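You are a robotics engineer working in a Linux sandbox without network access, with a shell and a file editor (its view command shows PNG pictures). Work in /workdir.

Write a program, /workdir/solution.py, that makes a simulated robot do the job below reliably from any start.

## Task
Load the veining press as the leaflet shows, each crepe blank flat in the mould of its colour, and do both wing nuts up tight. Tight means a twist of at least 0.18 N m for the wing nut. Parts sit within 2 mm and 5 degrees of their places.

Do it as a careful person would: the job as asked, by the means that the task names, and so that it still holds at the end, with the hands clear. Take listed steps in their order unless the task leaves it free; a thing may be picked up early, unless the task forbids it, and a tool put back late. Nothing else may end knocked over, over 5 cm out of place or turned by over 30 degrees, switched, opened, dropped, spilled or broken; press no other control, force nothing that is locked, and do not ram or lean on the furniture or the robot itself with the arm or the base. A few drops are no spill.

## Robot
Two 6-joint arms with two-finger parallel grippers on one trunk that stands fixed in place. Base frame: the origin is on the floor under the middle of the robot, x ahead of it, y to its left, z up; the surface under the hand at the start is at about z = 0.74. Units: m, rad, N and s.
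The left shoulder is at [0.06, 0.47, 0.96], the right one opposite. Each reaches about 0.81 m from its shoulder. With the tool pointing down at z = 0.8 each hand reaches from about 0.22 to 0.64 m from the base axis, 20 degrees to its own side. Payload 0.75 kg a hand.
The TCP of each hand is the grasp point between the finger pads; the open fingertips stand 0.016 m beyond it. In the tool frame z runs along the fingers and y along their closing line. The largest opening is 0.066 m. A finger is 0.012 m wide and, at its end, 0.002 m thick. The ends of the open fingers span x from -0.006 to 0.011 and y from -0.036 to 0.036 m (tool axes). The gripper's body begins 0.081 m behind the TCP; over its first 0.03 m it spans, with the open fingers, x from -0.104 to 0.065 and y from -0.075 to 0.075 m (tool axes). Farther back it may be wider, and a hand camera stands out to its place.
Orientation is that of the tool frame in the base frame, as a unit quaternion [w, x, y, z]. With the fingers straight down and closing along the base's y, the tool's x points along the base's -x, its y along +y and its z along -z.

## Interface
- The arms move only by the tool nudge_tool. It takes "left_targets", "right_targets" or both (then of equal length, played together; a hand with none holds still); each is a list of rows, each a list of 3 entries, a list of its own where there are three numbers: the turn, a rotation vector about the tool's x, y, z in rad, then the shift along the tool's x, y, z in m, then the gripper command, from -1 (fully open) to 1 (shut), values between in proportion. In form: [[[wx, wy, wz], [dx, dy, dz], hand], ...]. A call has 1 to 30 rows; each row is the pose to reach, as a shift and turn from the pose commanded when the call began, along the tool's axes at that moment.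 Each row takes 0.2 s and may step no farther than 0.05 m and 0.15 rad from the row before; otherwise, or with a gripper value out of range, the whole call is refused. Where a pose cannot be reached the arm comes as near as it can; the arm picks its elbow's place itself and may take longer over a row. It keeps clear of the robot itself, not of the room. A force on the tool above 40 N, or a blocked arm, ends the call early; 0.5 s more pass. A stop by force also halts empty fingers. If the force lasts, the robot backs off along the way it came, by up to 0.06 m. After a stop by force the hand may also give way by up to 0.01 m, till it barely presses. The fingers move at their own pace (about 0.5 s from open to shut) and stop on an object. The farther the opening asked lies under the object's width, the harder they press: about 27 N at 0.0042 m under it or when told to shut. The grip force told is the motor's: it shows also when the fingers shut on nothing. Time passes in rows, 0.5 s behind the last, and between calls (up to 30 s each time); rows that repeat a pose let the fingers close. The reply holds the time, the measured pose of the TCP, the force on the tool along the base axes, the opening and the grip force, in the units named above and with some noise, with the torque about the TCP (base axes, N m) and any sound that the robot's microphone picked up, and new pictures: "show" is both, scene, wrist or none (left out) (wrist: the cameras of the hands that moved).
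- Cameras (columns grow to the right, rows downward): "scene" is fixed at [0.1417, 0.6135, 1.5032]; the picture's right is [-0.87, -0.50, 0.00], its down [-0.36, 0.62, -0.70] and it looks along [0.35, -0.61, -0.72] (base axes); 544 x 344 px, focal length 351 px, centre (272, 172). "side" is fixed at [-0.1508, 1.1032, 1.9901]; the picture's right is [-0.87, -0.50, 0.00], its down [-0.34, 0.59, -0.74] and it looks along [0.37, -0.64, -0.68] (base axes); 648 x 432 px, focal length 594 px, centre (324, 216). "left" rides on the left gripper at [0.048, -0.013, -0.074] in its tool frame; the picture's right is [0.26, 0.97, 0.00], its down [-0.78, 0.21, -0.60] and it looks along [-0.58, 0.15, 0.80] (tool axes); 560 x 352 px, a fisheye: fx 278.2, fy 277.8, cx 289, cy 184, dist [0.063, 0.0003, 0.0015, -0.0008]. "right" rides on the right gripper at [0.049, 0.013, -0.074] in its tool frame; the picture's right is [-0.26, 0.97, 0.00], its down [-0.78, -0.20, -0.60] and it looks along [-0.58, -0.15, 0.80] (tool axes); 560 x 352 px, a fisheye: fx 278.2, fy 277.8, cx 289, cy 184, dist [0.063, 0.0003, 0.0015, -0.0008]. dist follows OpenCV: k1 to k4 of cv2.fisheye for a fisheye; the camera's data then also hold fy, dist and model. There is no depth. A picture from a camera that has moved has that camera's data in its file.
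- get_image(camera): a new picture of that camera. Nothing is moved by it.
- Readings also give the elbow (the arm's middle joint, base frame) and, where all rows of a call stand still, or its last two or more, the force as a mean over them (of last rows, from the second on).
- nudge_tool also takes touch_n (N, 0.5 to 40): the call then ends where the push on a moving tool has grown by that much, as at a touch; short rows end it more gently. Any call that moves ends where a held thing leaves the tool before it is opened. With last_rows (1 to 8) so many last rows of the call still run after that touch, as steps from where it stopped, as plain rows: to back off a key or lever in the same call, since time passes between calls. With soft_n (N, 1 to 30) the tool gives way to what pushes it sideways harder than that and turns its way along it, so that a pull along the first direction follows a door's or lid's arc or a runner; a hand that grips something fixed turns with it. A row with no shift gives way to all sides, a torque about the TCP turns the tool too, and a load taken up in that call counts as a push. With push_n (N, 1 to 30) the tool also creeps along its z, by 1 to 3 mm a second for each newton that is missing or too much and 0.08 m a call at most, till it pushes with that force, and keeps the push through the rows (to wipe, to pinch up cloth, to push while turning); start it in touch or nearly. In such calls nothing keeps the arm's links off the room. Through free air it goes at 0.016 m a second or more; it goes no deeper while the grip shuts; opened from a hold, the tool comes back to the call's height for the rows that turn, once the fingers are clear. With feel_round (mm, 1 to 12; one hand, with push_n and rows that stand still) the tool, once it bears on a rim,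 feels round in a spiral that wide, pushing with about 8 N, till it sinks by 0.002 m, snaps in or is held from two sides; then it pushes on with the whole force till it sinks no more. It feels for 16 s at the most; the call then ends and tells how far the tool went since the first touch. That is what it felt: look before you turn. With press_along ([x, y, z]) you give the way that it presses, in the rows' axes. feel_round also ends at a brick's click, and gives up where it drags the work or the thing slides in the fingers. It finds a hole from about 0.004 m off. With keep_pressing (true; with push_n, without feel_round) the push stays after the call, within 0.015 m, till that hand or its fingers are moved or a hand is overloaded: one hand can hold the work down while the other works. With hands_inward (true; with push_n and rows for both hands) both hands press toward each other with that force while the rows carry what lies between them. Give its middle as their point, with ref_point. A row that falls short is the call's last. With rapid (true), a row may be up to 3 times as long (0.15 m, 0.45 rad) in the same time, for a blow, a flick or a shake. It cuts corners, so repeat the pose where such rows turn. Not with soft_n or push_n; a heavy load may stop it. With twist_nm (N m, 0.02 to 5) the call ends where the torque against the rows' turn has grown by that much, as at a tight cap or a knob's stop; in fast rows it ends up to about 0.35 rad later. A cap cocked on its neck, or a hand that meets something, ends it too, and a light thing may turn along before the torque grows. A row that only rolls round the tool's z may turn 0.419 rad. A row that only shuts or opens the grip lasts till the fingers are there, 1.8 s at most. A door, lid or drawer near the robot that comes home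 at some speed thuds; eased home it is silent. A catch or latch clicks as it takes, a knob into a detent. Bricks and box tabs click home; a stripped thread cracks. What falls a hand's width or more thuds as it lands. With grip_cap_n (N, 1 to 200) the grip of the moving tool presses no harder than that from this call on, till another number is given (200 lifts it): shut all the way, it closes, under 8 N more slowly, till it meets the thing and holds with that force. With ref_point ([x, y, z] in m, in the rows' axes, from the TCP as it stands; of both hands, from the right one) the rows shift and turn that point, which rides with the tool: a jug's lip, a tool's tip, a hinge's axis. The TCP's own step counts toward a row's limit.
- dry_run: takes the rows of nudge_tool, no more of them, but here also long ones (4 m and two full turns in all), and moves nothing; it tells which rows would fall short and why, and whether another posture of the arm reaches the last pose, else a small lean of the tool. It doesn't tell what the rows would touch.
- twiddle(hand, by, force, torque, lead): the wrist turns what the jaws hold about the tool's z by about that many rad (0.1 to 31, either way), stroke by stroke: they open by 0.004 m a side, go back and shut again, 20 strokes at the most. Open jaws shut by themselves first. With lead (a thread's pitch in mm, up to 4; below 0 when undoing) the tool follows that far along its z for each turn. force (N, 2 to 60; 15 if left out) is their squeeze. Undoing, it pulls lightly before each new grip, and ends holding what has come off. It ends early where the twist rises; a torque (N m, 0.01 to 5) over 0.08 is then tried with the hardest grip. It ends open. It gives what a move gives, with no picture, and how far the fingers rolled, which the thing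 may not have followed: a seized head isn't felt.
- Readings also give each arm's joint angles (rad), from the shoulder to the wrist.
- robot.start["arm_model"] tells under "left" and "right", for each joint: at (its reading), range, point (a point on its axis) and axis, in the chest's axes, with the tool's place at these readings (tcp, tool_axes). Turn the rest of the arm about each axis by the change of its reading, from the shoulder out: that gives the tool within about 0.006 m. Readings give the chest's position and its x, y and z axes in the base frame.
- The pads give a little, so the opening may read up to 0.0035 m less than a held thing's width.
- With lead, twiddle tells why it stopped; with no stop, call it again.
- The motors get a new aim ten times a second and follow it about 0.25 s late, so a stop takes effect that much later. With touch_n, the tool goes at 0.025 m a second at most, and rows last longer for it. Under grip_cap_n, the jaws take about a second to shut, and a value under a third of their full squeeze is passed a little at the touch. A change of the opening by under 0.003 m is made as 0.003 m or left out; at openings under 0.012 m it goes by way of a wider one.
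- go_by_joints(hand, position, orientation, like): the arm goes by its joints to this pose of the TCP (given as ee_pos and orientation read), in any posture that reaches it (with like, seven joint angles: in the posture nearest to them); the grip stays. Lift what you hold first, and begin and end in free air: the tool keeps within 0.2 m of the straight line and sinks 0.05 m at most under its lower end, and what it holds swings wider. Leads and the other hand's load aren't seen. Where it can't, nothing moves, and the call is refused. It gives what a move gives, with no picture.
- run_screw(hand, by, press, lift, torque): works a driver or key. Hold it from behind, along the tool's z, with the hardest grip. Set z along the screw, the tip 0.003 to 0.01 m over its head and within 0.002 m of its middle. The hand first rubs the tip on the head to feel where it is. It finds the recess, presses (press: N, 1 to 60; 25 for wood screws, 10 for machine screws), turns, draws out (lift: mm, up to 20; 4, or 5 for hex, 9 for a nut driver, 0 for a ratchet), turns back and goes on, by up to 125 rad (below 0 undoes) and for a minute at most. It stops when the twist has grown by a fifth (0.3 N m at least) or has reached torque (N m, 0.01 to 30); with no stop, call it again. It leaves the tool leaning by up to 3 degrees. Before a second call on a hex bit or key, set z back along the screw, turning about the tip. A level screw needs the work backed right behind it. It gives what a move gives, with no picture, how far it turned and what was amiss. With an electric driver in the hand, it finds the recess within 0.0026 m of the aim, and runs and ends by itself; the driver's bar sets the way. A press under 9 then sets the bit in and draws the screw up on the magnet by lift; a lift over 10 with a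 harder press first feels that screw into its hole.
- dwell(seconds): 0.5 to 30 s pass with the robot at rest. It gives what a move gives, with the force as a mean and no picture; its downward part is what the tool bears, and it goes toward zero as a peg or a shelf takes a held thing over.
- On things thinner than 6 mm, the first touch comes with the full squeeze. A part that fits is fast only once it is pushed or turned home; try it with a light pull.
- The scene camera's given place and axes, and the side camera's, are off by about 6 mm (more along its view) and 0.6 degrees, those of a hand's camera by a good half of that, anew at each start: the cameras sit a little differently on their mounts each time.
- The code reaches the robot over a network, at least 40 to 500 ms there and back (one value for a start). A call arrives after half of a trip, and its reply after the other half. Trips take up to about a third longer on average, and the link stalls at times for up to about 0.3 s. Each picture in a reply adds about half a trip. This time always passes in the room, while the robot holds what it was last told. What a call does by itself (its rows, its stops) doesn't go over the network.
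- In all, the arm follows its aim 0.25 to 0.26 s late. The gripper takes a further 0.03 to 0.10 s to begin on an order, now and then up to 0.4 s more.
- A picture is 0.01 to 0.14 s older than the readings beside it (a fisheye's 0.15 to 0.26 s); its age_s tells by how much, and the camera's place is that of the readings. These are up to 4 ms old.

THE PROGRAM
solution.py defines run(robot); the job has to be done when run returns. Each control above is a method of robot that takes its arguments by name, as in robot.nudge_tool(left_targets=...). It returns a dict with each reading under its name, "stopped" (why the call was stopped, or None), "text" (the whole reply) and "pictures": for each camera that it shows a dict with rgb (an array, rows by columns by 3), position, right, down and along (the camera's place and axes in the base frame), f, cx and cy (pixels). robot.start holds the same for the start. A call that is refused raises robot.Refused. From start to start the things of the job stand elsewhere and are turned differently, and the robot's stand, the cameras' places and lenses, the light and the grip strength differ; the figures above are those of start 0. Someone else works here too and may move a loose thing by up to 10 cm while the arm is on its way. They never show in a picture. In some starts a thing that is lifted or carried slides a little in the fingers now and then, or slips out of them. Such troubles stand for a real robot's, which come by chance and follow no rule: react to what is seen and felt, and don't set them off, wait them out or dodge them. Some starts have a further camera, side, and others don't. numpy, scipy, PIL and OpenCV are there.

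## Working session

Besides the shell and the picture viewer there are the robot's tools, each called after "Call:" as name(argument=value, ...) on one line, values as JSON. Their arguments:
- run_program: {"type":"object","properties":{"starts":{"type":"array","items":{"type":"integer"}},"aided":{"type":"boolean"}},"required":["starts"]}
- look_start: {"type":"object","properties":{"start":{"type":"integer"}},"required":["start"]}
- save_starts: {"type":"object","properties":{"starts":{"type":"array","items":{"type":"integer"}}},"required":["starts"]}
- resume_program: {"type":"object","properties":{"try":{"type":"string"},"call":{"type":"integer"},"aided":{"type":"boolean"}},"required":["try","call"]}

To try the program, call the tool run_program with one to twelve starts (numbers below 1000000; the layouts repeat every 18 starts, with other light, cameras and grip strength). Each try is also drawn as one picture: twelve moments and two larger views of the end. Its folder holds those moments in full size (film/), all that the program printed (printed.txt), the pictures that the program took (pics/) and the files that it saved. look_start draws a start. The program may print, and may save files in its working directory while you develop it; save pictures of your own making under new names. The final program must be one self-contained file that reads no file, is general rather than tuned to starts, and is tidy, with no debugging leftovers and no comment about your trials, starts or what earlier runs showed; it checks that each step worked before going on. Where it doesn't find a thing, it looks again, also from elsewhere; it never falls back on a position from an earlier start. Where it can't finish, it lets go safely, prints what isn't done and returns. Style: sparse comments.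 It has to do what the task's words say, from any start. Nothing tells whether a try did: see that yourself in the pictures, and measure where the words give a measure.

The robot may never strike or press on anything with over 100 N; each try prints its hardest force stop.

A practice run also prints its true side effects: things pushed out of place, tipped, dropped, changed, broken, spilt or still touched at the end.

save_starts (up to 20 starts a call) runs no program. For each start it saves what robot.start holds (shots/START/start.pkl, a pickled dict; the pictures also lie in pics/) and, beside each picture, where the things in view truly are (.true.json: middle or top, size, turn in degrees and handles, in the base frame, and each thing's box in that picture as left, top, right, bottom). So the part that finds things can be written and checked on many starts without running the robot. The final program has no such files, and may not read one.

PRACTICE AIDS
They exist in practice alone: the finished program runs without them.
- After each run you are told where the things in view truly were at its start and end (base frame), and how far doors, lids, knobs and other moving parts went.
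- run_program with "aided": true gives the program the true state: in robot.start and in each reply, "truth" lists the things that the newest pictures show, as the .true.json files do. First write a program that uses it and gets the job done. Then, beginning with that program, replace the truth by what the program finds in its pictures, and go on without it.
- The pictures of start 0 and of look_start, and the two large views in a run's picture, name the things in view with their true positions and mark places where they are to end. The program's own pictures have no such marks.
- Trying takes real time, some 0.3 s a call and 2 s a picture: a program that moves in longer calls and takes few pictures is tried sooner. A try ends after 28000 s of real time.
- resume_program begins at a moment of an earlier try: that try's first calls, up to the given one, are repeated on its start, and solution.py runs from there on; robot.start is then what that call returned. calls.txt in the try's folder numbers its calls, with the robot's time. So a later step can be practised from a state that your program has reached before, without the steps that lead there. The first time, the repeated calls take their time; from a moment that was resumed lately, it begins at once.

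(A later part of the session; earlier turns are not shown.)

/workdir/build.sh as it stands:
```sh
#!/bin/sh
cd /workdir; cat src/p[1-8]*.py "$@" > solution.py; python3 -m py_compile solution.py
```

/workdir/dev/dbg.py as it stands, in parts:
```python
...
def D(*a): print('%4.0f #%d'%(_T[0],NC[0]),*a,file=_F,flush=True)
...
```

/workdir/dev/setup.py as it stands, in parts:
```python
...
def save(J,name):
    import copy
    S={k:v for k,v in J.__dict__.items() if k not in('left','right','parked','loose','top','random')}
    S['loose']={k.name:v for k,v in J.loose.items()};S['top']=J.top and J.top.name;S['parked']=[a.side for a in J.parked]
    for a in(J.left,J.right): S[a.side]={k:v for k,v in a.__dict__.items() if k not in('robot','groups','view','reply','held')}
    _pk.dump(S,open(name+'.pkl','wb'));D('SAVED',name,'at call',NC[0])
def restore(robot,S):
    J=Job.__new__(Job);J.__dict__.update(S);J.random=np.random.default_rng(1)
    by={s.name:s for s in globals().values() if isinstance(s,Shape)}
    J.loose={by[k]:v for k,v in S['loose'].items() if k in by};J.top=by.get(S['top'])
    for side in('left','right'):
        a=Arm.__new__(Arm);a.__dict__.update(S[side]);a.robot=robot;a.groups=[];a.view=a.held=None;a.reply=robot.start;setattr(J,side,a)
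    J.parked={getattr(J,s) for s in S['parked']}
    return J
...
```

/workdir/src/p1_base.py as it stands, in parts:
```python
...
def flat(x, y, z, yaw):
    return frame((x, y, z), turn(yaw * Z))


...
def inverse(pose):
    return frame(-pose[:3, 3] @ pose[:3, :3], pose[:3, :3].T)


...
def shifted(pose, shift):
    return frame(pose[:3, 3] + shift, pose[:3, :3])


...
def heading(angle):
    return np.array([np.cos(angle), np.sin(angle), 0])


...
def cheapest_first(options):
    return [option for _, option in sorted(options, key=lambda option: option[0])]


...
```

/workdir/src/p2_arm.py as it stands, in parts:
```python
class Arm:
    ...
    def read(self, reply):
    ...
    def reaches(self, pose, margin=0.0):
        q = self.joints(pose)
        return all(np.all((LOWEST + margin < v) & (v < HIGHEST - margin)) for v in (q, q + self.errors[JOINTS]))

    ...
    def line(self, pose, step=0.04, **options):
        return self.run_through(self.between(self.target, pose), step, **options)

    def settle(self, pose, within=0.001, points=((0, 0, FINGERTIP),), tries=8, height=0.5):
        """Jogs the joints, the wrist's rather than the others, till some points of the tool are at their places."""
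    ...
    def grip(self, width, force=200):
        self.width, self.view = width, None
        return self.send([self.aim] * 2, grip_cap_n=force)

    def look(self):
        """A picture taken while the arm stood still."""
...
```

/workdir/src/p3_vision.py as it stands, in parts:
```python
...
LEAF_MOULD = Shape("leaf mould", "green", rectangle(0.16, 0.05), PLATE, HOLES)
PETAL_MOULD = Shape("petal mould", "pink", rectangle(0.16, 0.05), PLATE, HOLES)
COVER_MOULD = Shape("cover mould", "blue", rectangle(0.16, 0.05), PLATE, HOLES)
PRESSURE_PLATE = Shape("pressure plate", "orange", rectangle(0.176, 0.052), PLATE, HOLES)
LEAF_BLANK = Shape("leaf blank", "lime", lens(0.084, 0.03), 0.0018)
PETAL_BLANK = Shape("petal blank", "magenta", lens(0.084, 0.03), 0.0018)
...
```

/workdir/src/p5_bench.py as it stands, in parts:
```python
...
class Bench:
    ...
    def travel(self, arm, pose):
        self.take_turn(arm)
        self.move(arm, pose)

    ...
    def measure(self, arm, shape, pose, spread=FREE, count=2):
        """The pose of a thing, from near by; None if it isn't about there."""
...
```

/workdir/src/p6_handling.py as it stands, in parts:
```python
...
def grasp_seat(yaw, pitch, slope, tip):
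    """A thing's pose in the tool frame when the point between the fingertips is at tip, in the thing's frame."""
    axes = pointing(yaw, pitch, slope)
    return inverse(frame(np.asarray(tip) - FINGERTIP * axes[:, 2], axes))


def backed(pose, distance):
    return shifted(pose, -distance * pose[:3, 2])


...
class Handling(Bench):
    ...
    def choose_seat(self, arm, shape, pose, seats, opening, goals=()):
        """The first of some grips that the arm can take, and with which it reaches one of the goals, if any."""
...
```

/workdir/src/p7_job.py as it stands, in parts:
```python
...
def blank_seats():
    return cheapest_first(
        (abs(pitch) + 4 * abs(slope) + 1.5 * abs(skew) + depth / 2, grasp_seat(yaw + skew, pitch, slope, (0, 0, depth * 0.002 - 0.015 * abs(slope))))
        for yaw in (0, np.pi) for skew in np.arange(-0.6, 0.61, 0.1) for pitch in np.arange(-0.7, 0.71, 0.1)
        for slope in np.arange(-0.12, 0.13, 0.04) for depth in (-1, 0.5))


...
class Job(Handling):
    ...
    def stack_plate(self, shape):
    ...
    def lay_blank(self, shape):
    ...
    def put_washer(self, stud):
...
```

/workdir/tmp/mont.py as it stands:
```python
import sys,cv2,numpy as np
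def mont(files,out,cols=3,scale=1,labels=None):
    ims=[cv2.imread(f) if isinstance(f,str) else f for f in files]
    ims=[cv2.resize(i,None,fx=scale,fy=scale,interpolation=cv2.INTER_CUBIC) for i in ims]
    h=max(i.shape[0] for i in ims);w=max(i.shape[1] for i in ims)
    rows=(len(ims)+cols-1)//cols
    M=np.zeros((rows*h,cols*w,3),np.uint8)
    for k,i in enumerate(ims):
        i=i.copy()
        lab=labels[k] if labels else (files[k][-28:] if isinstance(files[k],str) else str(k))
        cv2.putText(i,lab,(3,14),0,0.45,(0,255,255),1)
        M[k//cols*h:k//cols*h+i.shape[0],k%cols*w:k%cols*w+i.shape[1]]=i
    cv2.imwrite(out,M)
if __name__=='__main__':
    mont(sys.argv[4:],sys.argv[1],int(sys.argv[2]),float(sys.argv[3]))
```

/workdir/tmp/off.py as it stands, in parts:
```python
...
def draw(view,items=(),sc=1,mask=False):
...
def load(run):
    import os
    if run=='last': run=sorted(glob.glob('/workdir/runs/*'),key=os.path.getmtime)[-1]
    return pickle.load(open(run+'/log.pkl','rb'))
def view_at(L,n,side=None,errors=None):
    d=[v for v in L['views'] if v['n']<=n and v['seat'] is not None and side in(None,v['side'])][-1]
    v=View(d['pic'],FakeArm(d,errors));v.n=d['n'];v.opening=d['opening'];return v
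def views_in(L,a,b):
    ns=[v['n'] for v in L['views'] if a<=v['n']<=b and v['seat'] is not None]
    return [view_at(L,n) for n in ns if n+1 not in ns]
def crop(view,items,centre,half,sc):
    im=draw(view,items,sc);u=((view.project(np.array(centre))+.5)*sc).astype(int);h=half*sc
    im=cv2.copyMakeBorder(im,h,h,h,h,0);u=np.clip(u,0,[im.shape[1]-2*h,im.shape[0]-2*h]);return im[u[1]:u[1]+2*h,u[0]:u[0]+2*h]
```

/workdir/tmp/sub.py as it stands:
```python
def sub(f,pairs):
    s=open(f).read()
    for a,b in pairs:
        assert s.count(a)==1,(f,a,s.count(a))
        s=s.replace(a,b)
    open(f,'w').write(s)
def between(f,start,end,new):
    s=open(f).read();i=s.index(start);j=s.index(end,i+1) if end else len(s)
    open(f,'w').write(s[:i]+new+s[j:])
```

```bash
cd /workdir && cat runs/021_start1/dbg.txt | tail -40; ls runs/021_start1 runs/021_start1/film; ls runs/021_start1/pics | tail -12; cat tmp/off.py tmp/sub.py; cat dev/e15.py
```

```text
 263 #111    fit studs 2 (534.4 104.5 740.0 yaw 168.2 tilt 0.0) m 0.88 s 1.00 moved [ 0.21  0.02  0.   -0.   -0.   -0.74]
 280 #119 drag_press  -> None
 324 #139 calibrate right ['(328.1 7.2 740.0 yaw 2.7 tilt 0.0)'] typ 0.88 [  0.01  -4.87   3.65  14.29 -14.2   47.86] [ 0.87 -0.36  2.15]
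 375 #161 calibrate left ['(326.4 9.4 740.0 yaw 2.0 tilt 0.0)'] typ 0.83 [  0.01  -3.76   0.58 -29.04  13.49  25.38] [ 0.44 -2.56  1.74]
 375 #161 SAVED s0 at call 161
 390 #165 measure left leaf mould -> (566.1 378.6 766.0 yaw 93.9 tilt 0.3)
 390 #165 choose_seat left leaf mould -> pos [ 1.6   0.   12.92] toolz [-0.1  0.  -1. ] tooly [0. 1. 0.]
 409 #177    held leaf mould m 0.94 moved [ 1.88 -0.32 -0.32  1.09  0.13 -0.02]
 409 #177 pick left leaf mould -> None
 421 #181    fit studs 2 (326.5 9.6 740.0 yaw 1.8 tilt 0.0) m 0.92 s 0.86 moved [ 0.06  0.18  0.   -0.   -0.   -0.16]
 433 #188    at [ 0.31 -0.05 -7.48  0.31  0.42 -7.89] open 49.3
 449 #196 measure left leaf mould -> (325.7 9.9 761.9 yaw 1.6 tilt 0.4)
 468 #202 measure right leaf blank -> (683.5 -201.9 766.5 yaw -89.3 tilt 1.6)
 468 #202 choose_seat right leaf blank -> pos [ 7.93 -4.33 11.21] toolz [-0.5   0.27 -0.83] tooly [0.48 0.88 0.  ]
 491 #214   STOP right stopped in row 3 (right hand): the held thing left the tool; the commanded pose is now the measured one ['stopped in row 3 (right hand): the held thing left the tool; the commanded pose is now the measured one']
 492 #215    held: LOST
 492 #215 pick right leaf blank TROUBLE the leaf blank is not in the fingers as it was
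 492 #215 Traceback (most recent call last):
  File "solution.py", line 1308, in run
    try: f(robot)
         ~^^^^^^^
  File "solution.py", line 1355, in run
    J.stack_plate(LEAF_MOULD);J.lay_blank(LEAF_BLANK);J.stack_plate(PETAL_MOULD);J.lay_blank(PETAL_BLANK)
                              ~~~~~~~~~~~^^^^^^^^^^^^
  File "solution.py", line 1254, in lay_blank
    place = self.fetch(arm, shape, blank_seats(), 0.042, 5, [flat(0, 0, self.stack - POCKET, yaw) for yaw in (0, np.pi)])
  File "solution.py", line 1237, in fetch
    self.pick(arm, shape, pose, seat, opening, force)
    ~~~~~~~~~^^^^^^^^^^^^^^^^^^^^^^^^^^^^^^^^^^^^^^^^
  File "solution.py", line 1301, in g
    try: r=f(self,*a,**k)
           ~^^^^^^^^^^^^^
  File "solution.py", line 1140, in pick
    self.snap(arm)
    ~~~~~~~~~^^^^^
  File "solution.py", line 949, in snap
    raise Trouble(f"the {shape.name} is not in the fingers as it was")
<run_path>.Trouble: the leaf blank is not in the fingers as it was

 492 #215 cpu 43
runs/021_start1:
calls.txt
dbg.txt
film
film.png
log.pkl
pics
printed.txt
s0.pkl
solution.py

runs/021_start1/film:
00_0s.png
01_23s.png
02_42s.png
03_69s.png
04_102s.png
05_127s.png
06_166s.png
07_201s.png
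08_275s.png
09_348s.png
10_414s.png
11_492s.png
231_left.json
231_left.png
233_left.json
233_left.png
236_right.json
236_right.png
240_right.json
240_right.png
244_right.json
244_right.png
254_right.json
254_right.png
import pickle,sys,time,glob
sys.path.insert(0,'/workdir/tmp')
from mont import mont
for f in sorted(glob.glob('/workdir/src/p[0-4]*.py')): exec(compile(open(f).read(),f,'exec'))
np.set_printoptions(precision=2,suppress=True,linewidth=200)
def err(a,b): return np.r_[(a[:3,3]-b[:3,3])*1e3,np.degrees(rotvec(a@inverse(b)))]
class R:
    def __init__(s,start): s.start=start
def draw(view,items=(),sc=1,mask=False):
    im=np.clip(view.image[...,::-1]*170,0,255).astype(np.uint8)
    if mask: im[view.clear<0.5]=(80,0,80)
    im=cv2.resize(im,None,fx=sc,fy=sc,interpolation=cv2.INTER_CUBIC)
    for shape,pose in items:
        E=shape.edges(apply(inverse(pose),view.place()[:3,3]))
        for u in view.project(apply(pose,E[:,:3])):
            x,y=np.round((u+.5)*sc-.5).astype(int)
            if 0<=x<im.shape[1] and 0<=y<im.shape[0]: im[y,x]=(0,0,255) if shape.colour not in('magenta',) else (255,255,0)
    return im
class FakeArm(Arm):
    def __init__(s,d,errors=None):
        s.side=d['side'];s.sign=1 if s.side=='left' else -1;s.shoulder=np.array([0.06,0.47*s.sign,0.96]);s.errors=d['errors'] if errors is None else errors
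        s.errors=np.pad(s.errors,(0,21-len(s.errors)))
        s.seat=d['seat'];s.table_tones=d['tones']
def load(run):
    import os
    if run=='last': run=sorted(glob.glob('/workdir/runs/*'),key=os.path.getmtime)[-1]
    return pickle.load(open(run+'/log.pkl','rb'))
def view_at(L,n,side=None,errors=None):
    d=[v for v in L['views'] if v['n']<=n and v['seat'] is not None and side in(None,v['side'])][-1]
    v=View(d['pic'],FakeArm(d,errors));v.n=d['n'];v.opening=d['opening'];return v
def views_in(L,a,b):
    ns=[v['n'] for v in L['views'] if a<=v['n']<=b and v['seat'] is not None]
    return [view_at(L,n) for n in ns if n+1 not in ns]
def crop(view,items,centre,half,sc):
    im=draw(view,items,sc);u=((view.project(np.array(centre))+.5)*sc).astype(int);h=half*sc
    im=cv2.copyMakeBorder(im,h,h,h,h,0);u=np.clip(u,0,[im.shape[1]-2*h,im.shape[0]-2*h]);return im[u[1]:u[1]+2*h,u[0]:u[0]+2*h]
def sub(f,pairs):
    s=open(f).read()
    for a,b in pairs:
        assert s.count(a)==1,(f,a,s.count(a))
        s=s.replace(a,b)
    open(f,'w').write(s)
def between(f,start,end,new):
    s=open(f).read();i=s.index(start);j=s.index(end,i+1) if end else len(s)
    open(f,'w').write(s[:i]+new+s[j:])
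@guarded
def run(robot):
    B=Bench(robot);rng=np.random.default_rng(0)
    for A in (B.left,B.right): A.resync()
    for A in (B.left,B.right):
        B.travel(A,frame((0.36,0.15*A.sign,1.0),pointing(0)));n=0
        while n<200:
            P=frame([rng.uniform(0.12,0.42),A.sign*rng.uniform(-0.2,0.45),rng.uniform(0.8,1.1)],pointing(rng.uniform(-3,3),rng.uniform(-.8,.8),rng.uniform(-.4,.4)))
            if not A.reaches(P,0.03) or clearance(apply(P,hand_points(0.066)),FIXTURES)<0.01: continue
            n+=1;o=inverse(forward(A.shoulder,A.aim));q=A.joints(P)
            rows=[]
            for k in (1,2,3):
                m=o@forward(A.shoulder,A.aim+(q-A.aim)*k/3);rows.append([rotvec(m).tolist(),m[:3,3].tolist(),-1])
            t=robot.dry_run(**{A.side+'_targets':rows})['text']
            STORE.append((A.side,P,q,t))
```

```bash
cd /workdir && cat tmp/mont.py; cat > tmp/v1.py <<'E'
exec(open('/workdir/tmp/off.py').read())
L=load('runs/021_start1')
vs=views_in(L,198,216)
print([v.n for v in vs])
ims=[draw(v) for v in vs]
cv2.imwrite('tmp/m1.png',np.vstack([np.hstack(ims[i:i+2]) for i in (0,2)]))
E
python3 tmp/v1.py; tail -22 runs/021_start1/calls.txt | cut -c1-260
```

```text
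import sys,cv2,numpy as np
def mont(files,out,cols=3,scale=1,labels=None):
    ims=[cv2.imread(f) if isinstance(f,str) else f for f in files]
    ims=[cv2.resize(i,None,fx=scale,fy=scale,interpolation=cv2.INTER_CUBIC) for i in ims]
    h=max(i.shape[0] for i in ims);w=max(i.shape[1] for i in ims)
    rows=(len(ims)+cols-1)//cols
    M=np.zeros((rows*h,cols*w,3),np.uint8)
    for k,i in enumerate(ims):
        i=i.copy()
        lab=labels[k] if labels else (files[k][-28:] if isinstance(files[k],str) else str(k))
        cv2.putText(i,lab,(3,14),0,0.45,(0,255,255),1)
        M[k//cols*h:k//cols*h+i.shape[0],k%cols*w:k%cols*w+i.shape[1]]=i
    cv2.imwrite(out,M)
if __name__=='__main__':
    mont(sys.argv[4:],sys.argv[1],int(sys.argv[2]),float(sys.argv[3]))
[199, 202, 206, 215]
194 442.8 s nudge_tool
195 447.9 s nudge_tool
196 448.8 s nudge_tool
197 454.3 s nudge_tool
198 458.0 s nudge_tool
199 458.8 s nudge_tool
200 465.6 s nudge_tool
201 466.6 s nudge_tool
202 467.5 s nudge_tool
203 469.1 s nudge_tool
204 475.8 s nudge_tool
205 478.9 s nudge_tool
206 479.7 s nudge_tool
207 481.5 s nudge_tool
208 482.9 s nudge_tool
209 483.9 s nudge_tool
210 485.0 s nudge_tool
211 486.1 s nudge_tool
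212 487.1 s nudge_tool
213 489.4 s nudge_tool
214 491.3 s nudge_tool
215 492.1 s nudge_tool
```

View /workdir/tmp/m1.png

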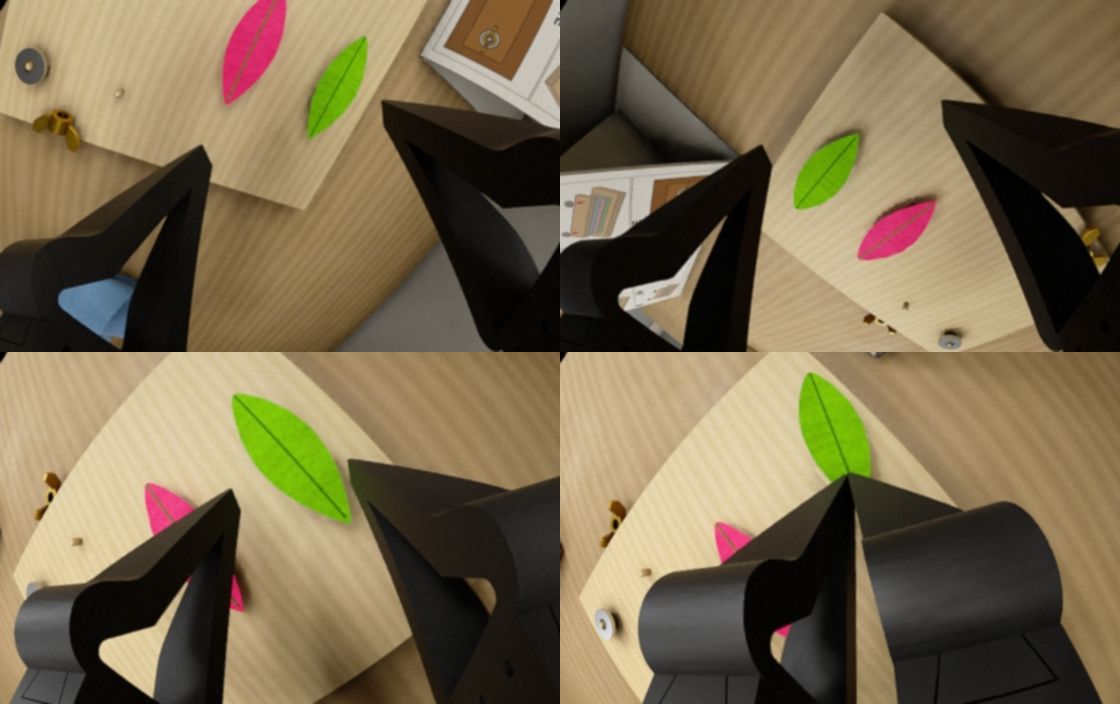

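```bash
cd /workdir && cat dev/e13.py; echo; cat dev/e14.py; echo; cat tmp/last.sh; ls shots | head -30; ls shots/1; cat shots/1/pics/*scene.true.json 2>/dev/null | head -c 2500
```

```text
@guarded
def run(robot):
    B=Bench(robot);rng=np.random.default_rng(0)
    for A in (B.left,B.right): A.resync()
    for A in (B.left,B.right):
      pts=np.array([[.066,0,.013],[-.066,0,.013]]) if A is B.left else np.array([[0,0,.013]])
      for k in range(16):
        A.pulse=1+k%2
        P=frame([0.315,-0.01,0.87]+rng.uniform(-.02,.02,3),pointing(rng.uniform(-2,0)*A.sign))
        B.travel(A,shifted(P,0.012*Z+rng.uniform(-.01,.01,3)));A.line(P)
        def e():
            x=(apply(A.pose,pts)-apply(P,pts))*1e3;return '%.1f/%.1f'%(np.linalg.norm(x[:,:2],axis=1).max(),abs(x[:,2]).max())
        o=[e()];snd=A.send
        def s2(*a,**k): r=snd(*a,**k);o.append(e());return r
        A.send=s2;A.settle(P,0.0004,pts,8,0.2);A.send=snd
        P=shifted(P,-0.005*Z);A.line(shifted(A.pose,-0.005*Z),0.003)
        D(A.side,A.pulse,' '.join(o),'| down',e())
      STORE.append(A.jogs)

@guarded
def run(robot):
    J=Job(robot)
    J.get_bearings()
    for t in robot.start['truth']:
        if t['name']=='wing nut':
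            n=NC[0];pts=np.array(t['centre'])+np.c_[circle(0.03,count=8),np.zeros(8)]
            opts=J.viewpoints(J.right,pts,(0.10,0.14),0.6,100)[:60];ch=[opts[0][1]]
            eye=lambda p:(p@J.right.seat)[:3,3]
            while len(ch)<7: ch.append(max((o[1] for o in opts),key=lambda p:min(np.linalg.norm(eye(p)-eye(c)) for c in ch)))
            for p in ch: J.peer(J.right,p)
            D('nut',t,n,NC[0])
    J.bring_press()
    J.stack_plate(LEAF_MOULD);J.lay_blank(LEAF_BLANK);J.stack_plate(PETAL_MOULD);J.lay_blank(PETAL_BLANK)
    J.stack_plate(COVER_MOULD);J.stack_plate(PRESSURE_PLATE);J.put_washer(0);J.put_washer(1)

ls -d /workdir/runs/*| tail -${1:-1}
0
1
10
11
12
13
14
15
16
17
2
3
4
5
6
7
8
9
pics
start.pkl
{"time_s": 0.0, "things": [{"name": "veining press base", "centre": [0.534, 0.103, 0.788], "size": [0.2, 0.09, 0.096], "yaw": -11.0, "tilt": 0, "foot_top_z": [0.74, 0.836], "box": [214, 150, 286, 215]}, {"name": "leaf mould", "centre": [0.564, 0.377, 0.773], "size": [0.16, 0.05, 0.014], "yaw": -86.0, "tilt": 0, "foot_top_z": [0.766, 0.78], "box": [129, 213, 196, 275]}, {"name": "wired leaf blank", "centre": [0.682, -0.205, 0.767], "size": [0.084, 0.03, 0.003], "yaw": -90.0, "tilt": 0, "foot_top_z": [0.766, 0.769], "box": [262, 109, 276, 120]}, {"name": "petal mould", "centre": [0.412, 0.366, 0.773], "size": [0.16, 0.05, 0.014], "yaw": -86.0, "tilt": 0, "foot_top_z": [0.766, 0.78], "box": [183, 239, 249, 310]}, {"name": "wired petal blank", "centre": [0.617, -0.205, 0.767], "size": [0.084, 0.03, 0.003], "yaw": -90.0, "tilt": 0, "foot_top_z": [0.766, 0.769], "box": [278, 115, 292, 126]}, {"name": "cover mould", "centre": [0.64, 0.383, 0.773], "size": [0.16, 0.05, 0.014], "yaw": -86.0, "tilt": 0, "foot_top_z": [0.766, 0.78], "box": [104, 202, 172, 260]},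 {"name": "pressure plate", "centre": [0.488, 0.371, 0.773], "size": [0.176, 0.052, 0.014], "yaw": -86.0, "tilt": 0, "foot_top_z": [0.766, 0.78], "box": [152, 223, 224, 295]}, {"name": "thick washer", "centre": [0.481, -0.145, 0.767], "size": [0.024, 0.024, 0.003], "yaw": -90.0, "tilt": 0, "foot_top_z": [0.766, 0.769], "box": [307, 140, 315, 146]}, {"name": "thick washer", "centre": [0.482, -0.265, 0.767], "size": [0.024, 0.024, 0.003], "yaw": -90.0, "tilt": 0, "foot_top_z": [0.766, 0.769]}, {"name": "wing nut", "centre": [0.532, -0.089, 0.75], "size": [0.039, 0.016, 0.021], "yaw": 25.0, "tilt": 0, "foot_top_z": [0.74, 0.761], "box": [281, 147, 294, 155]}, {"name": "wing nut", "centre": [0.51, -0.302, 0.766], "size": [0.039, 0.016, 0.021], "yaw": -11.0, "tilt": 90, "foot_top_z": [0.758, 0.774], "box": [323, 114, 334, 121]}, {"name": "blank board", "centre": [0.582, -0.205, 0.755], "size": [0.21, 0.27, 0.031], "yaw": -90.0, "tilt": 0, "foot_top_z": [0.74, 0.771], "box": [242, 101, 345, 161]}, {"name": "blue linen napkin", "centre": [0.527, -0.51, 0.76], "corners": [[0.432, -0.561, 0.753], [0.572, -0.572, 0.763], [0.643, -0.487, 0.741], [0.475, -0.452, 0.754]], "top_z": 0.799, "own_corners": [[0.515, -0.512, 0.741], [0.455, -0.566, 0.741], [0.544, -0.542, 0.787], [0.643, -0.487, 0.741]], "lies_open": 0.16, "box": [320, 86, 356, 102]}]}
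```

```bash
cd /workdir && cat > tmp/emb.py <<'E'
import sys,base64,zlib
b=base64.b64encode(zlib.compress(open(sys.argv[1],'rb').read())).decode()
open('/workdir/dev/state.py','w').write('\nimport base64,zlib\nSTATE=_pk.loads(zlib.decompress(base64.b64decode("%s")))\n'%b)
E
python3 tmp/emb.py runs/021_start1/s0.pkl; ls -la dev/state.py
cat > dev/e16.py <<'E'
@guarded
def run(robot):
    J=restore(robot,STATE);arm=J.right;shape=LEAF_BLANK
    pose=J.measure(arm,shape,J.loose[shape])
    seat=J.choose_seat(arm,shape,pose,blank_seats(),0.042)
    arm.grip(0.042);J.travel(arm,backed(pose@inverse(seat),0.035))
    grasp=pose@inverse(seat)
    arm.line(backed(grasp,0.008));arm.settle(backed(grasp,0.008),0.0015);arm.line(grasp);arm.settle(grasp,0.0012,tries=4,height=1)
    def T(tag):
        arm.look();D(tag,'open %.1f F %.1f'%(arm.opening*1e3,arm.reply['right_gripper_force']),[(t['centre'],t['yaw'],t['tilt']) for t in arm.reply['truth'] if 'leaf blank' in t['name']])
    T('before');arm.grip(0,5);T('shut');T('shut2')
    for k in range(3):
        arm.line(shifted(arm.pose,0.005*Z));T('up')
E
./build.sh dev/dbg.py dev/setup.py dev/state.py dev/e16.py
```

```text
-rw-r--r-- 1 agent agent 2611 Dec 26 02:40 dev/state.py
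```

Call:
resume_program(try="021_start1", call=161, aided=true)

```text
start 1: the program ran to its end; ended at 420 s after 27 calls; force stops 0; side effects: press leaf is still touched; picture: runs/022_start1/film.png
truly, at the start (base frame, m): veining press base middle [0.534, 0.103, 0.788], turned -11.0 degrees; leaf mould middle [0.564, 0.377, 0.773], turned -86.0 degrees; wired leaf blank middle [0.682, -0.205, 0.767], turned -90.0 degrees; petal mould middle [0.412, 0.366, 0.773], turned -86.0 degrees; wired petal blank middle [0.617, -0.205, 0.767], turned -90.0 degrees; cover mould middle [0.64, 0.383, 0.773], turned -86.0 degrees; pressure plate middle [0.488, 0.371, 0.773], turned -86.0 degrees; thick washer middle [0.481, -0.145, 0.767], turned -90.0 degrees; thick washer middle [0.482, -0.265, 0.767], turned -90.0 degrees; wing nut middle [0.532, -0.089, 0.75], turned 25.0 degrees; wing nut middle [0.51, -0.302, 0.766], turned -11.0 degrees; blank board middle [0.582, -0.205, 0.755], turned -90.0 degrees; blue linen napkin middle [0.527, -0.51, 0.76], its own corners [[0.515, -0.512, 0.741], [0.455, -0.566, 0.741], [0.544, -0.542, 0.787], [0.643, -0.487, 0.741]], 16% lying open
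truly, at the end (base frame, m): veining press base middle [0.328, 0.006, 0.788], turned 2.0 degrees; leaf mould middle [0.564, 0.377, 0.773], turned -86.0 degrees; wired leaf blank middle [0.683, -0.198, 0.783], turned -120.0 degrees; petal mould middle [0.412, 0.366, 0.773], turned -86.0 degrees; wired petal blank middle [0.617, -0.205, 0.767], turned -90.0 degrees; cover mould middle [0.64, 0.383, 0.773], turned -86.0 degrees; pressure plate middle [0.488, 0.371, 0.773], turned -86.0 degrees; thick washer middle [0.481, -0.145, 0.767], turned -90.0 degrees; thick washer middle [0.482, -0.265, 0.767], turned -90.0 degrees; wing nut middle [0.532, -0.089, 0.75], turned 25.0 degrees; wing nut middle [0.512, -0.303, 0.766], turned -11.0 degrees; blank board middle [0.582, -0.205, 0.755], turned -90.0 degrees; mould board middle [0.526, 0.374, 0.753], turned -86.0 degrees; veining press leaflet middle [0.845, 0.066, 0.873], turned -91.0 degrees; blue linen napkin middle [0.527, -0.51, 0.76], its own corners [[0.515, -0.512, 0.741], [0.455, -0.566, 0.741], [0.544, -0.542, 0.787], [0.643, -0.487, 0.741]], 16% lying open; yellow t-shirt middle [0.568, 0.668, 0.775], its own corners (two of the hem, then the upper outer ends) [[0.628, 0.693, 0.741], [0.577, 0.646, 0.741], [0.464, 0.68, 0.742], [0.544, 0.708, 0.741]], the middle of its top edge [0.552, 0.689, 0.817], 17% lying open
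```

```bash
cd /workdir && cat $(sh tmp/last.sh)/dbg.txt; cat > tmp/v1.py <<'E'
exec(open('/workdir/tmp/off.py').read())
L=load('last')
vs=[view_at(L,v['n']) for v in L['views']]
print([v.n for v in vs])
mont([draw(v) for v in vs[-8:]][::2],'tmp/m1.png',2)
E
python3 tmp/v1.py
```

```text
 394 #8 measure right leaf blank -> (683.3 -201.2 766.9 yaw -89.3 tilt 1.0)
 394 #8 choose_seat right leaf blank -> pos [ 7.93 -4.33 11.21] toolz [-0.5   0.27 -0.83] tooly [0.48 0.88 0.  ]
 409 #18 before open 41.9 F 0.1 [([0.682, -0.205, 0.767], -90.0, 0)]
 412 #20 shut open 29.6 F 7.1 [([0.686, -0.198, 0.769], -120.0, 1)]
 413 #21 shut2 open 29.6 F 6.8 [([0.686, -0.198, 0.769], -120.0, 1)]
 415 #23 up open 29.6 F 6.9 [([0.685, -0.198, 0.773], -121.0, 1)]
 418 #25 up open 29.6 F 6.4 [([0.684, -0.198, 0.778], -120.0, 1)]
 420 #27 up open 29.6 F 7.2 [([0.683, -0.198, 0.783], -120.0, 1)]
 420 #27 cpu 2
[1, 2, 5, 7, 8, 18, 20, 21, 23, 25, 27]
```

View /workdir/tmp/m1.png

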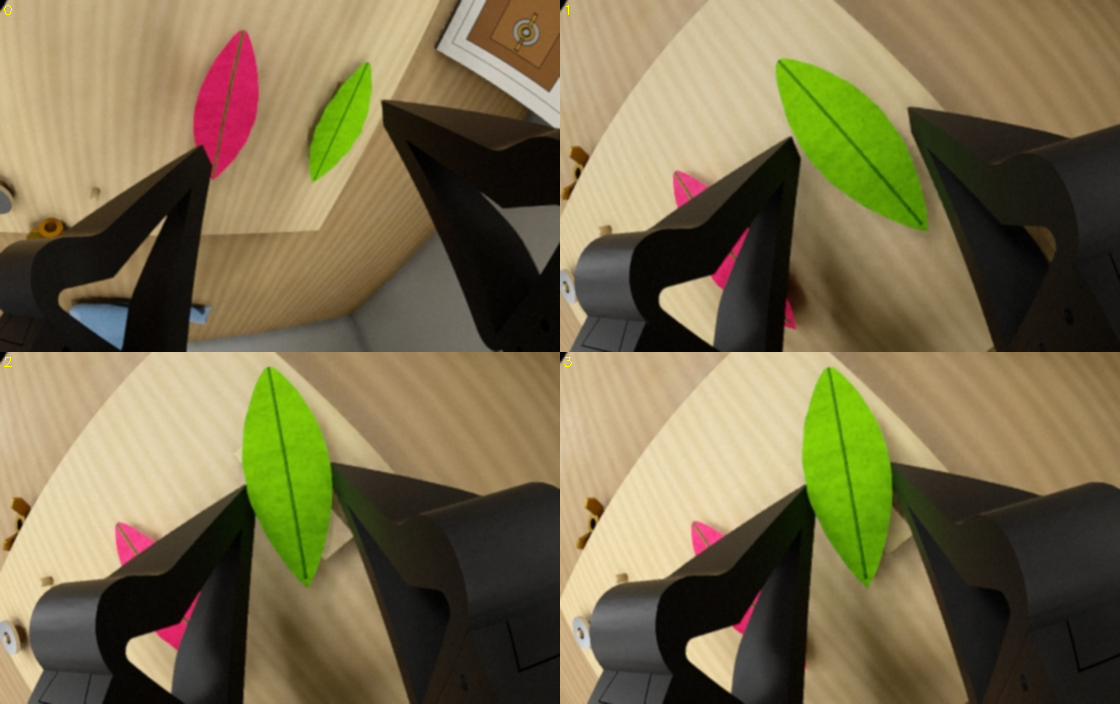

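```bash
cd /workdir && cat > tmp/t20.py <<'E'
import pickle,json,glob,sys
for f in sorted(glob.glob('/workdir/src/p[0-7]*.py')): exec(compile(open(f).read(),f,'exec'))
np.set_printoptions(precision=2,suppress=True,linewidth=200)
class R:
    def __init__(s,start): s.start=start
def things(k):
    T={}
    for f in glob.glob('shots/%d/pics/*.true.json'%k):
        for t in json.load(open(f))['things']:
            T.setdefault(t['name'],{})[tuple(t['centre'])]=t
    return {k:list(v.values()) for k,v in T.items()}
if __name__=='__main__':
  for k in range(18):
    T=things(k);J=Job(R(pickle.load(open('shots/%d/start.pkl'%k,'rb'))));a=J.right
    out=[]
    for name in('wired leaf blank','wired petal blank'):
        t=T[name][0];pose=flat(*t['centre'][:2],0.766,np.radians(t['yaw']));res=[]
        for pm in (0.6,0.8,1.0):
          for sm in (0.0,0.12):
            best=None
            for sk in np.arange(0,1.0,0.05):
                ok=any(all(a.reaches(p,0.03) for p in (g,backed(g,0.035),shifted(g,0.012*Z))) for yaw in(0,np.pi) for s in(sk,-sk) for pitch in np.arange(0,pm+.01,0.2) for sl in{sm,-sm} for g in [pose@inverse(grasp_seat(yaw+s,pitch,sl,(0,0,-0.002)))])
                if ok: best=sk;break
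            res.append(best)
        out.append('%s %4d d %.3f %s'%(t['centre'][:2],t['yaw'],np.hypot(*(pose[:2,3]-a.shoulder[:2])),np.array(res,float)))
    print(k,' | '.join(out))
E
python3 tmp/t20.py
```

```text
0 [0.673, -0.246] -100 d 0.653 [0.15 0.   0.1  0.   0.1  0.  ] | [0.609, -0.234] -100 d 0.598 [0. 0. 0. 0. 0. 0.]
1 [0.682, -0.205]  -90 d 0.676 [0.5  0.3  0.4  0.25 0.4  0.25] | [0.617, -0.205]  -90 d 0.617 [0. 0. 0. 0. 0. 0.]
2 [0.677, -0.269]  -88 d 0.649 [0.35 0.15 0.3  0.15 0.3  0.15] | [0.612, -0.272]  -88 d 0.586 [0. 0. 0. 0. 0. 0.]
3 [0.687, -0.331]  -92 d 0.642 [0.3  0.15 0.3  0.15 0.3  0.15] | [0.622, -0.329]  -92 d 0.579 [0. 0. 0. 0. 0. 0.]
4 [0.68, -0.314]  -85 d 0.639 [0.4  0.2  0.35 0.2  0.35 0.2 ] | [0.615, -0.319]  -85 d 0.575 [0. 0. 0. 0. 0. 0.]
5 [0.681, -0.3]  -93 d 0.644 [0.25 0.1  0.25 0.1  0.25 0.1 ] | [0.616, -0.297]  -93 d 0.582 [0. 0. 0. 0. 0. 0.]
6 [0.684, -0.303]  -93 d 0.646 [0.3  0.1  0.25 0.1  0.25 0.1 ] | [0.619, -0.3]  -93 d 0.584 [0. 0. 0. 0. 0. 0.]
7 [0.691, -0.347]  -90 d 0.643 [0.4  0.2  0.35 0.2  0.35 0.2 ] | [0.626, -0.347]  -90 d 0.579 [0. 0. 0. 0. 0. 0.]
8 [0.676, -0.292]  -84 d 0.641 [0.4  0.2  0.35 0.2  0.35 0.2 ] | [0.612, -0.298]  -84 d 0.578 [0. 0. 0. 0. 0. 0.]
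9 [0.678, -0.264]  -92 d 0.651 [0.3  0.1  0.25 0.1  0.25 0.1 ] | [0.613, -0.262]  -92 d 0.591 [0. 0. 0. 0. 0. 0.]
10 [0.685, -0.205]  -90 d 0.679 [0.5  0.35 0.4  0.3  0.4  0.3 ] | [0.62, -0.205]  -90 d 0.620 [0. 0. 0. 0. 0. 0.]
11 [0.675, -0.351]  -99 d 0.626 [0.1 0.  0.1 0.  0.1 0. ] | [0.61, -0.341]  -99 d 0.565 [0. 0. 0. 0. 0. 0.]
12 [0.681, -0.296]  -89 d 0.645 [0.35 0.15 0.3  0.15 0.3  0.15] | [0.616, -0.297]  -89 d 0.582 [0. 0. 0. 0. 0. 0.]
13 [0.686, -0.342]  -92 d 0.639 [0.3 0.1 0.3 0.1 0.3 0.1] | [0.621, -0.34]  -92 d 0.576 [0. 0. 0. 0. 0. 0.]
14 [0.685, -0.305]  -90 d 0.646 [0.35 0.15 0.3  0.15 0.3  0.15] | [0.62, -0.305]  -90 d 0.584 [0. 0. 0. 0. 0. 0.]
15 [0.685, -0.195]  -87 d 0.683 [0.6  0.4  0.5  0.35 0.5  0.35] | [0.62, -0.198]  -87 d 0.623 [0. 0. 0. 0. 0. 0.]
16 [0.675, -0.262] -100 d 0.649 [0.1 0.  0.1 0.  0.1 0. ] | [0.611, -0.251] -100 d 0.593 [0. 0. 0. 0. 0. 0.]
17 [0.674, -0.346]  -99 d 0.626 [0.05 0.   0.05 0.   0.05 0.  ] | [0.61, -0.335]  -99 d 0.566 [0. 0. 0. 0. 0. 0.]
```

```bash
cd /workdir && cat > tmp/v1.py <<'E'
exec(open('/workdir/tmp/off.py').read())
L=load('runs/021_start1')
vs=views_in(L,190,196)
ims=[crop(v,[],(0.3257,0.0099,0.776),140,2) for v in vs]
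L=load('runs/018_start0')
ns=sorted({v['n'] for v in L['views']});print(ns[-30:])
mont(ims,'tmp/m1.png',2)
E
python3 tmp/v1.py; tail -25 runs/018_start0/dbg.txt | cut -c1-200
```

```text
[143, 145, 147, 148, 150, 151, 153, 155, 157, 160, 168, 171, 173, 175, 179, 185, 187, 190, 191, 200, 202, 203, 205, 207, 208, 210, 218, 220, 222, 224]
 517 #210    held leaf blank m 0.76 moved [ 0.17  0.16 -0.63  0.02  0.49  0.65]
 521 #213    at [ 0.15  0.06 11.14] open 29.8
 539 #220 measure right leaf blank -> (323.3 -23.4 771.4 yaw -172.1 tilt 0.5)
 548 #224 measure right leaf mould -> (322.9 -22.8 761.9 yaw 9.0 tilt 0.5)
 548 #224 measure left petal mould -> None
 548 #224 find left petal mould TROUBLE the petal mould was not found
 548 #224 Traceback (most recent call last):
  File "solution.py", line 1188, in run
    try: f(robot)
         ~^^^^^^^
  File "solution.py", line 1216, in run
    J.stack_plate(LEAF_MOULD);J.lay_blank(LEAF_BLANK);J.stack_plate(PETAL_MOULD);J.lay_blank(PETAL_BLANK)
                                                      ~~~~~~~~~~~~~^^^^^^^^^^^^^
  File "solution.py", line 1125, in stack_plate
    place = self.fetch(arm, shape, plate_seats(), WIDEST, 200, [flat(0, 0, self.stack, yaw) for yaw in (0, np.pi)])
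  File "solution.py", line 1111, in fetch
    pose = self.find(arm, shape, self.loose[shape][:3, 3])
  File "solution.py", line 1181, in g
    try: r=f(self,*a,**k)
           ~^^^^^^^^^^^^^
  File "solution.py", line 877, in find
    raise Trouble(f"the {shape.name} was not found")
<run_path>.Trouble: the petal mould was not found

 548 #224 cpu 67
```

View /workdir/tmp/m1.png

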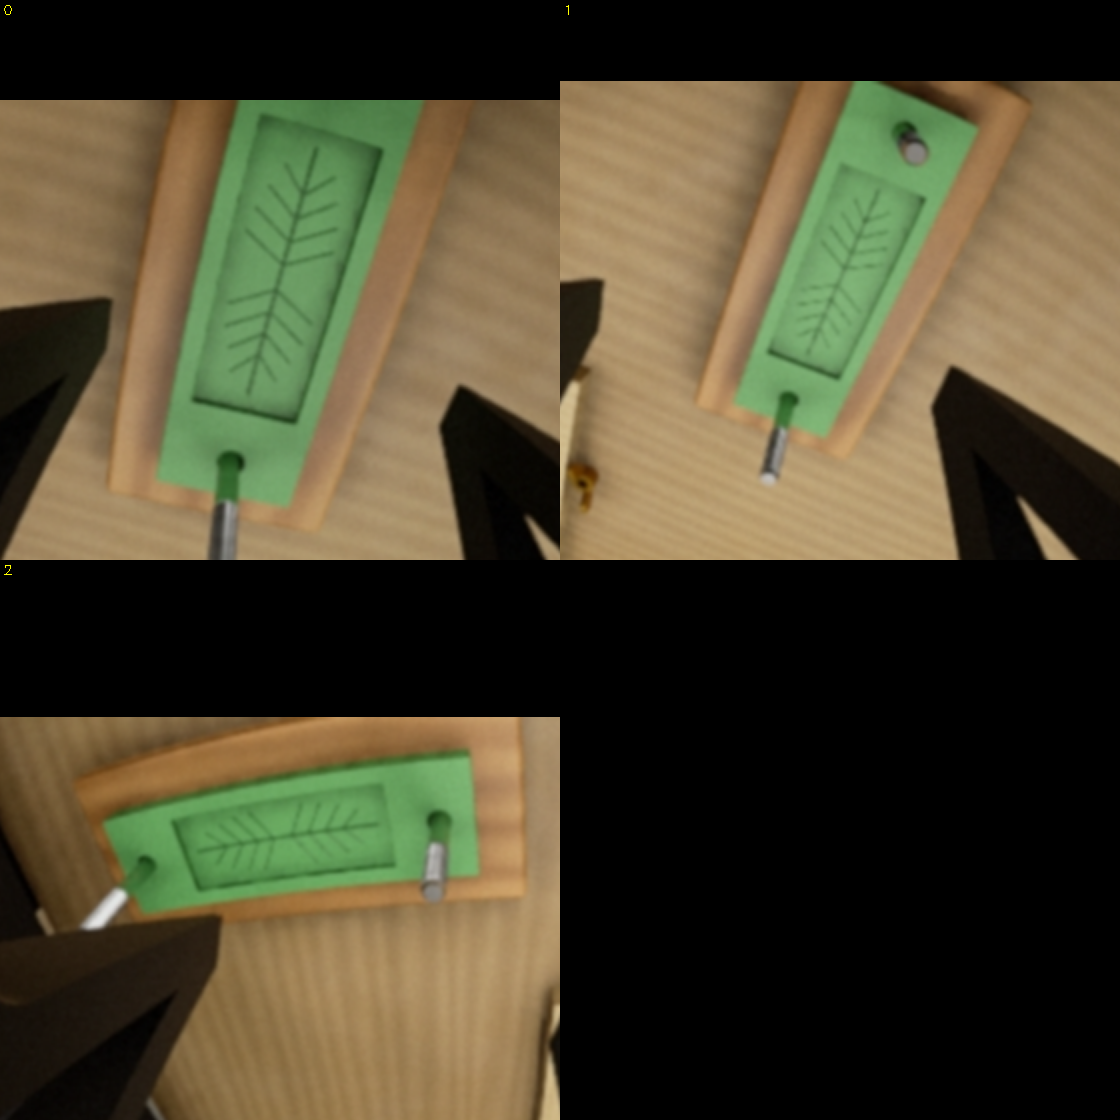

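```bash
cd /workdir && cat > tmp/ed.py <<'E'
exec(open('tmp/sub.py').read())
between('src/p7_job.py','def blank_seats','def washer_seats','''def blank_seats():
    options = []
    for yaw, skew, pitch, slope, depth in itertools.product(
            (0, np.pi), np.arange(-0.6, 0.61, 0.05), np.arange(-0.8, 0.81, 0.1), np.arange(-0.12, 0.13, 0.04), (0.0062, 0.003)):
        ahead = 0.005 * np.sin(pitch) + 0.008 * abs(skew) * np.sign(pitch)
        height = max(-0.002 - 0.015 * abs(slope), 0.006 * np.sin(abs(pitch)) + 0.021 * abs(slope) - depth)
        seat = grasp_seat(yaw + skew, pitch, slope, ahead * heading(yaw + skew) + height * Z)
        options.append((abs(pitch) + 3 * abs(slope) + 3 * abs(skew) - 300 * depth, seat))
    return cheapest_first(options)


''')
E
python3 tmp/ed.py
cat > dev/e12b.py <<'E'
@guarded
def run(robot):
    J=restore(robot,STATE)
    J.stack_plate(LEAF_MOULD);J.lay_blank(LEAF_BLANK);J.stack_plate(PETAL_MOULD);J.lay_blank(PETAL_BLANK)
    J.stack_plate(COVER_MOULD);J.stack_plate(PRESSURE_PLATE);save(J,'s1');J.put_washer(0);J.put_washer(1);save(J,'s2')
E
./build.sh dev/dbg.py dev/setup.py dev/state.py dev/e12b.py
```

```text
(no output)
```

Call:
resume_program(try="021_start1", call=161)

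```text
start 1: the program ran to its end; ended at 488 s after 59 calls; force stops 0; side effects: none; picture: runs/023_start1/film.png
truly, at the start (base frame, m): veining press base middle [0.534, 0.103, 0.788], turned -11.0 degrees; leaf mould middle [0.564, 0.377, 0.773], turned -86.0 degrees; wired leaf blank middle [0.682, -0.205, 0.767], turned -90.0 degrees; petal mould middle [0.412, 0.366, 0.773], turned -86.0 degrees; wired petal blank middle [0.617, -0.205, 0.767], turned -90.0 degrees; cover mould middle [0.64, 0.383, 0.773], turned -86.0 degrees; pressure plate middle [0.488, 0.371, 0.773], turned -86.0 degrees; thick washer middle [0.481, -0.145, 0.767], turned -90.0 degrees; thick washer middle [0.482, -0.265, 0.767], turned -90.0 degrees; wing nut middle [0.532, -0.089, 0.75], turned 25.0 degrees; wing nut middle [0.51, -0.302, 0.766], turned -11.0 degrees; blank board middle [0.582, -0.205, 0.755], turned -90.0 degrees; blue linen napkin middle [0.527, -0.51, 0.76], its own corners [[0.515, -0.512, 0.741], [0.455, -0.566, 0.741], [0.544, -0.542, 0.787], [0.643, -0.487, 0.741]], 16% lying open
truly, at the end (base frame, m): veining press base middle [0.327, 0.007, 0.788], turned 2.0 degrees; leaf mould middle [0.327, 0.007, 0.769], turned -178.0 degrees; wired leaf blank middle [0.688, -0.198, 0.767], turned -96.0 degrees; petal mould middle [0.412, 0.366, 0.773], turned -86.0 degrees; wired petal blank middle [0.617, -0.205, 0.767], turned -90.0 degrees; cover mould middle [0.64, 0.383, 0.773], turned -86.0 degrees; pressure plate middle [0.488, 0.371, 0.773], turned -86.0 degrees; thick washer middle [0.481, -0.145, 0.767], turned -90.0 degrees; thick washer middle [0.482, -0.265, 0.767], turned -90.0 degrees; wing nut middle [0.532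, -0.089, 0.75], turned 25.0 degrees; wing nut middle [0.507, -0.302, 0.766], turned -11.0 degrees; blank board middle [0.582, -0.205, 0.755], turned -90.0 degrees; veining press leaflet middle [0.845, 0.066, 0.873], turned -91.0 degrees; mould board middle [0.526, 0.374, 0.753], turned -86.0 degrees; blue linen napkin middle [0.527, -0.51, 0.76], its own corners [[0.515, -0.512, 0.741], [0.455, -0.566, 0.741], [0.544, -0.542, 0.787], [0.643, -0.487, 0.741]], 16% lying open; yellow t-shirt middle [0.568, 0.668, 0.775], its own corners (two of the hem, then the upper outer ends) [[0.628, 0.693, 0.741], [0.577, 0.646, 0.741], [0.464, 0.68, 0.742], [0.544, 0.708, 0.741]], the middle of its top edge [0.552, 0.689, 0.817], 17% lying open
```

```bash
cd /workdir && cat $(sh tmp/last.sh)/dbg.txt | cut -c1-180
```

```text
 385 #6 measure left leaf mould -> (566.4 378.8 766.1 yaw 93.8 tilt 0.2)
 385 #6 choose_seat left leaf mould -> pos [ 1.6   0.   12.92] toolz [-0.1  0.  -1. ] tooly [0. 1. 0.]
 406 #18    held leaf mould m 0.98 moved [ 0.89  1.33 -0.58  0.51  0.46 -0.01]
 406 #18 pick left leaf mould -> None
 421 #24    fit studs 2 (326.1 9.6 740.0 yaw 1.9 tilt 0.0) m 0.88 s 1.00 moved [-0.27  0.18  0.   -0.    0.   -0.1 ]
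 435 #33    at [-0.66  0.75 -6.82 -0.66  0.85 -7.85] open 49.3
 450 #41 measure left leaf mould -> (325.8 10.4 761.4 yaw 1.8 tilt 0.7)
 468 #48 measure right leaf blank -> (683.1 -200.8 767.2 yaw -90.2 tilt 1.6)
 468 #48 choose_seat right leaf blank -> pos [ 4.04 -2.78 12.33] toolz [-0.59  0.28 -0.76] tooly [-0.29 -0.95 -0.12]
 487 #58   STOP right stopped in row 4 (right hand): the held thing left the tool; the commanded pose is now the measured one ['stopped in row 4 (right hand): the held thing left t
 488 #59    held: LOST
 488 #59 pick right leaf blank TROUBLE the leaf blank is not in the fingers as it was
 488 #59 Traceback (most recent call last):
  File "solution.py", line 1312, in run
    try: f(robot)
         ~^^^^^^^
  File "solution.py", line 1361, in run
    J.stack_plate(LEAF_MOULD);J.lay_blank(LEAF_BLANK);J.stack_plate(PETAL_MOULD);J.lay_blank(PETAL_BLANK)
                              ~~~~~~~~~~~^^^^^^^^^^^^
  File "solution.py", line 1258, in lay_blank
    place = self.fetch(arm, shape, blank_seats(), 0.042, 5, [flat(0, 0, self.stack - POCKET, yaw) for yaw in (0, np.pi)])
  File "solution.py", line 1241, in fetch
    self.pick(arm, shape, pose, seat, opening, force)
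    ~~~~~~~~~^^^^^^^^^^^^^^^^^^^^^^^^^^^^^^^^^^^^^^^^
  File "solution.py", line 1305, in g
    try: r=f(self,*a,**k)
           ~^^^^^^^^^^^^^
  File "solution.py", line 1140, in pick
    self.snap(arm)
    ~~~~~~~~~^^^^^
  File "solution.py", line 949, in snap
    raise Trouble(f"the {shape.name} is not in the fingers as it was")
<run_path>.Trouble: the leaf blank is not in the fingers as it was

 488 #59 cpu 5
```

```bash
cd /workdir && tail -6 runs/023_start1/calls.txt; cat > dev/e17.py <<'E'
@guarded
def run(robot):
    def T(tag,o): D(tag,o['stopped'],'open %.1f F %.1f'%(o['right_opening']*1e3,o['right_gripper_force']),o['right_ee_pos'],[(t['centre'],t['yaw'],t['tilt']) for t in o['truth'] if 'leaf blank' in t['name']])
    w,x,y,z=robot.start['right_orientation'];R=Rotation.from_quat([x,y,z,w]).as_matrix()
    for k in range(9):
        T(k,robot.nudge_tool(right_targets=[[[0,0,0],((R.T@Z)*0.004*(k>0)).tolist(),1]]*2,show='wrist'))
E
./build.sh dev/dbg.py dev/setup.py dev/e17.py
```

```text
215 478.1 s nudge_tool
216 479.2 s nudge_tool
217 480.2 s nudge_tool
218 485.3 s nudge_tool
219 486.8 s nudge_tool
220 487.7 s nudge_tool
```

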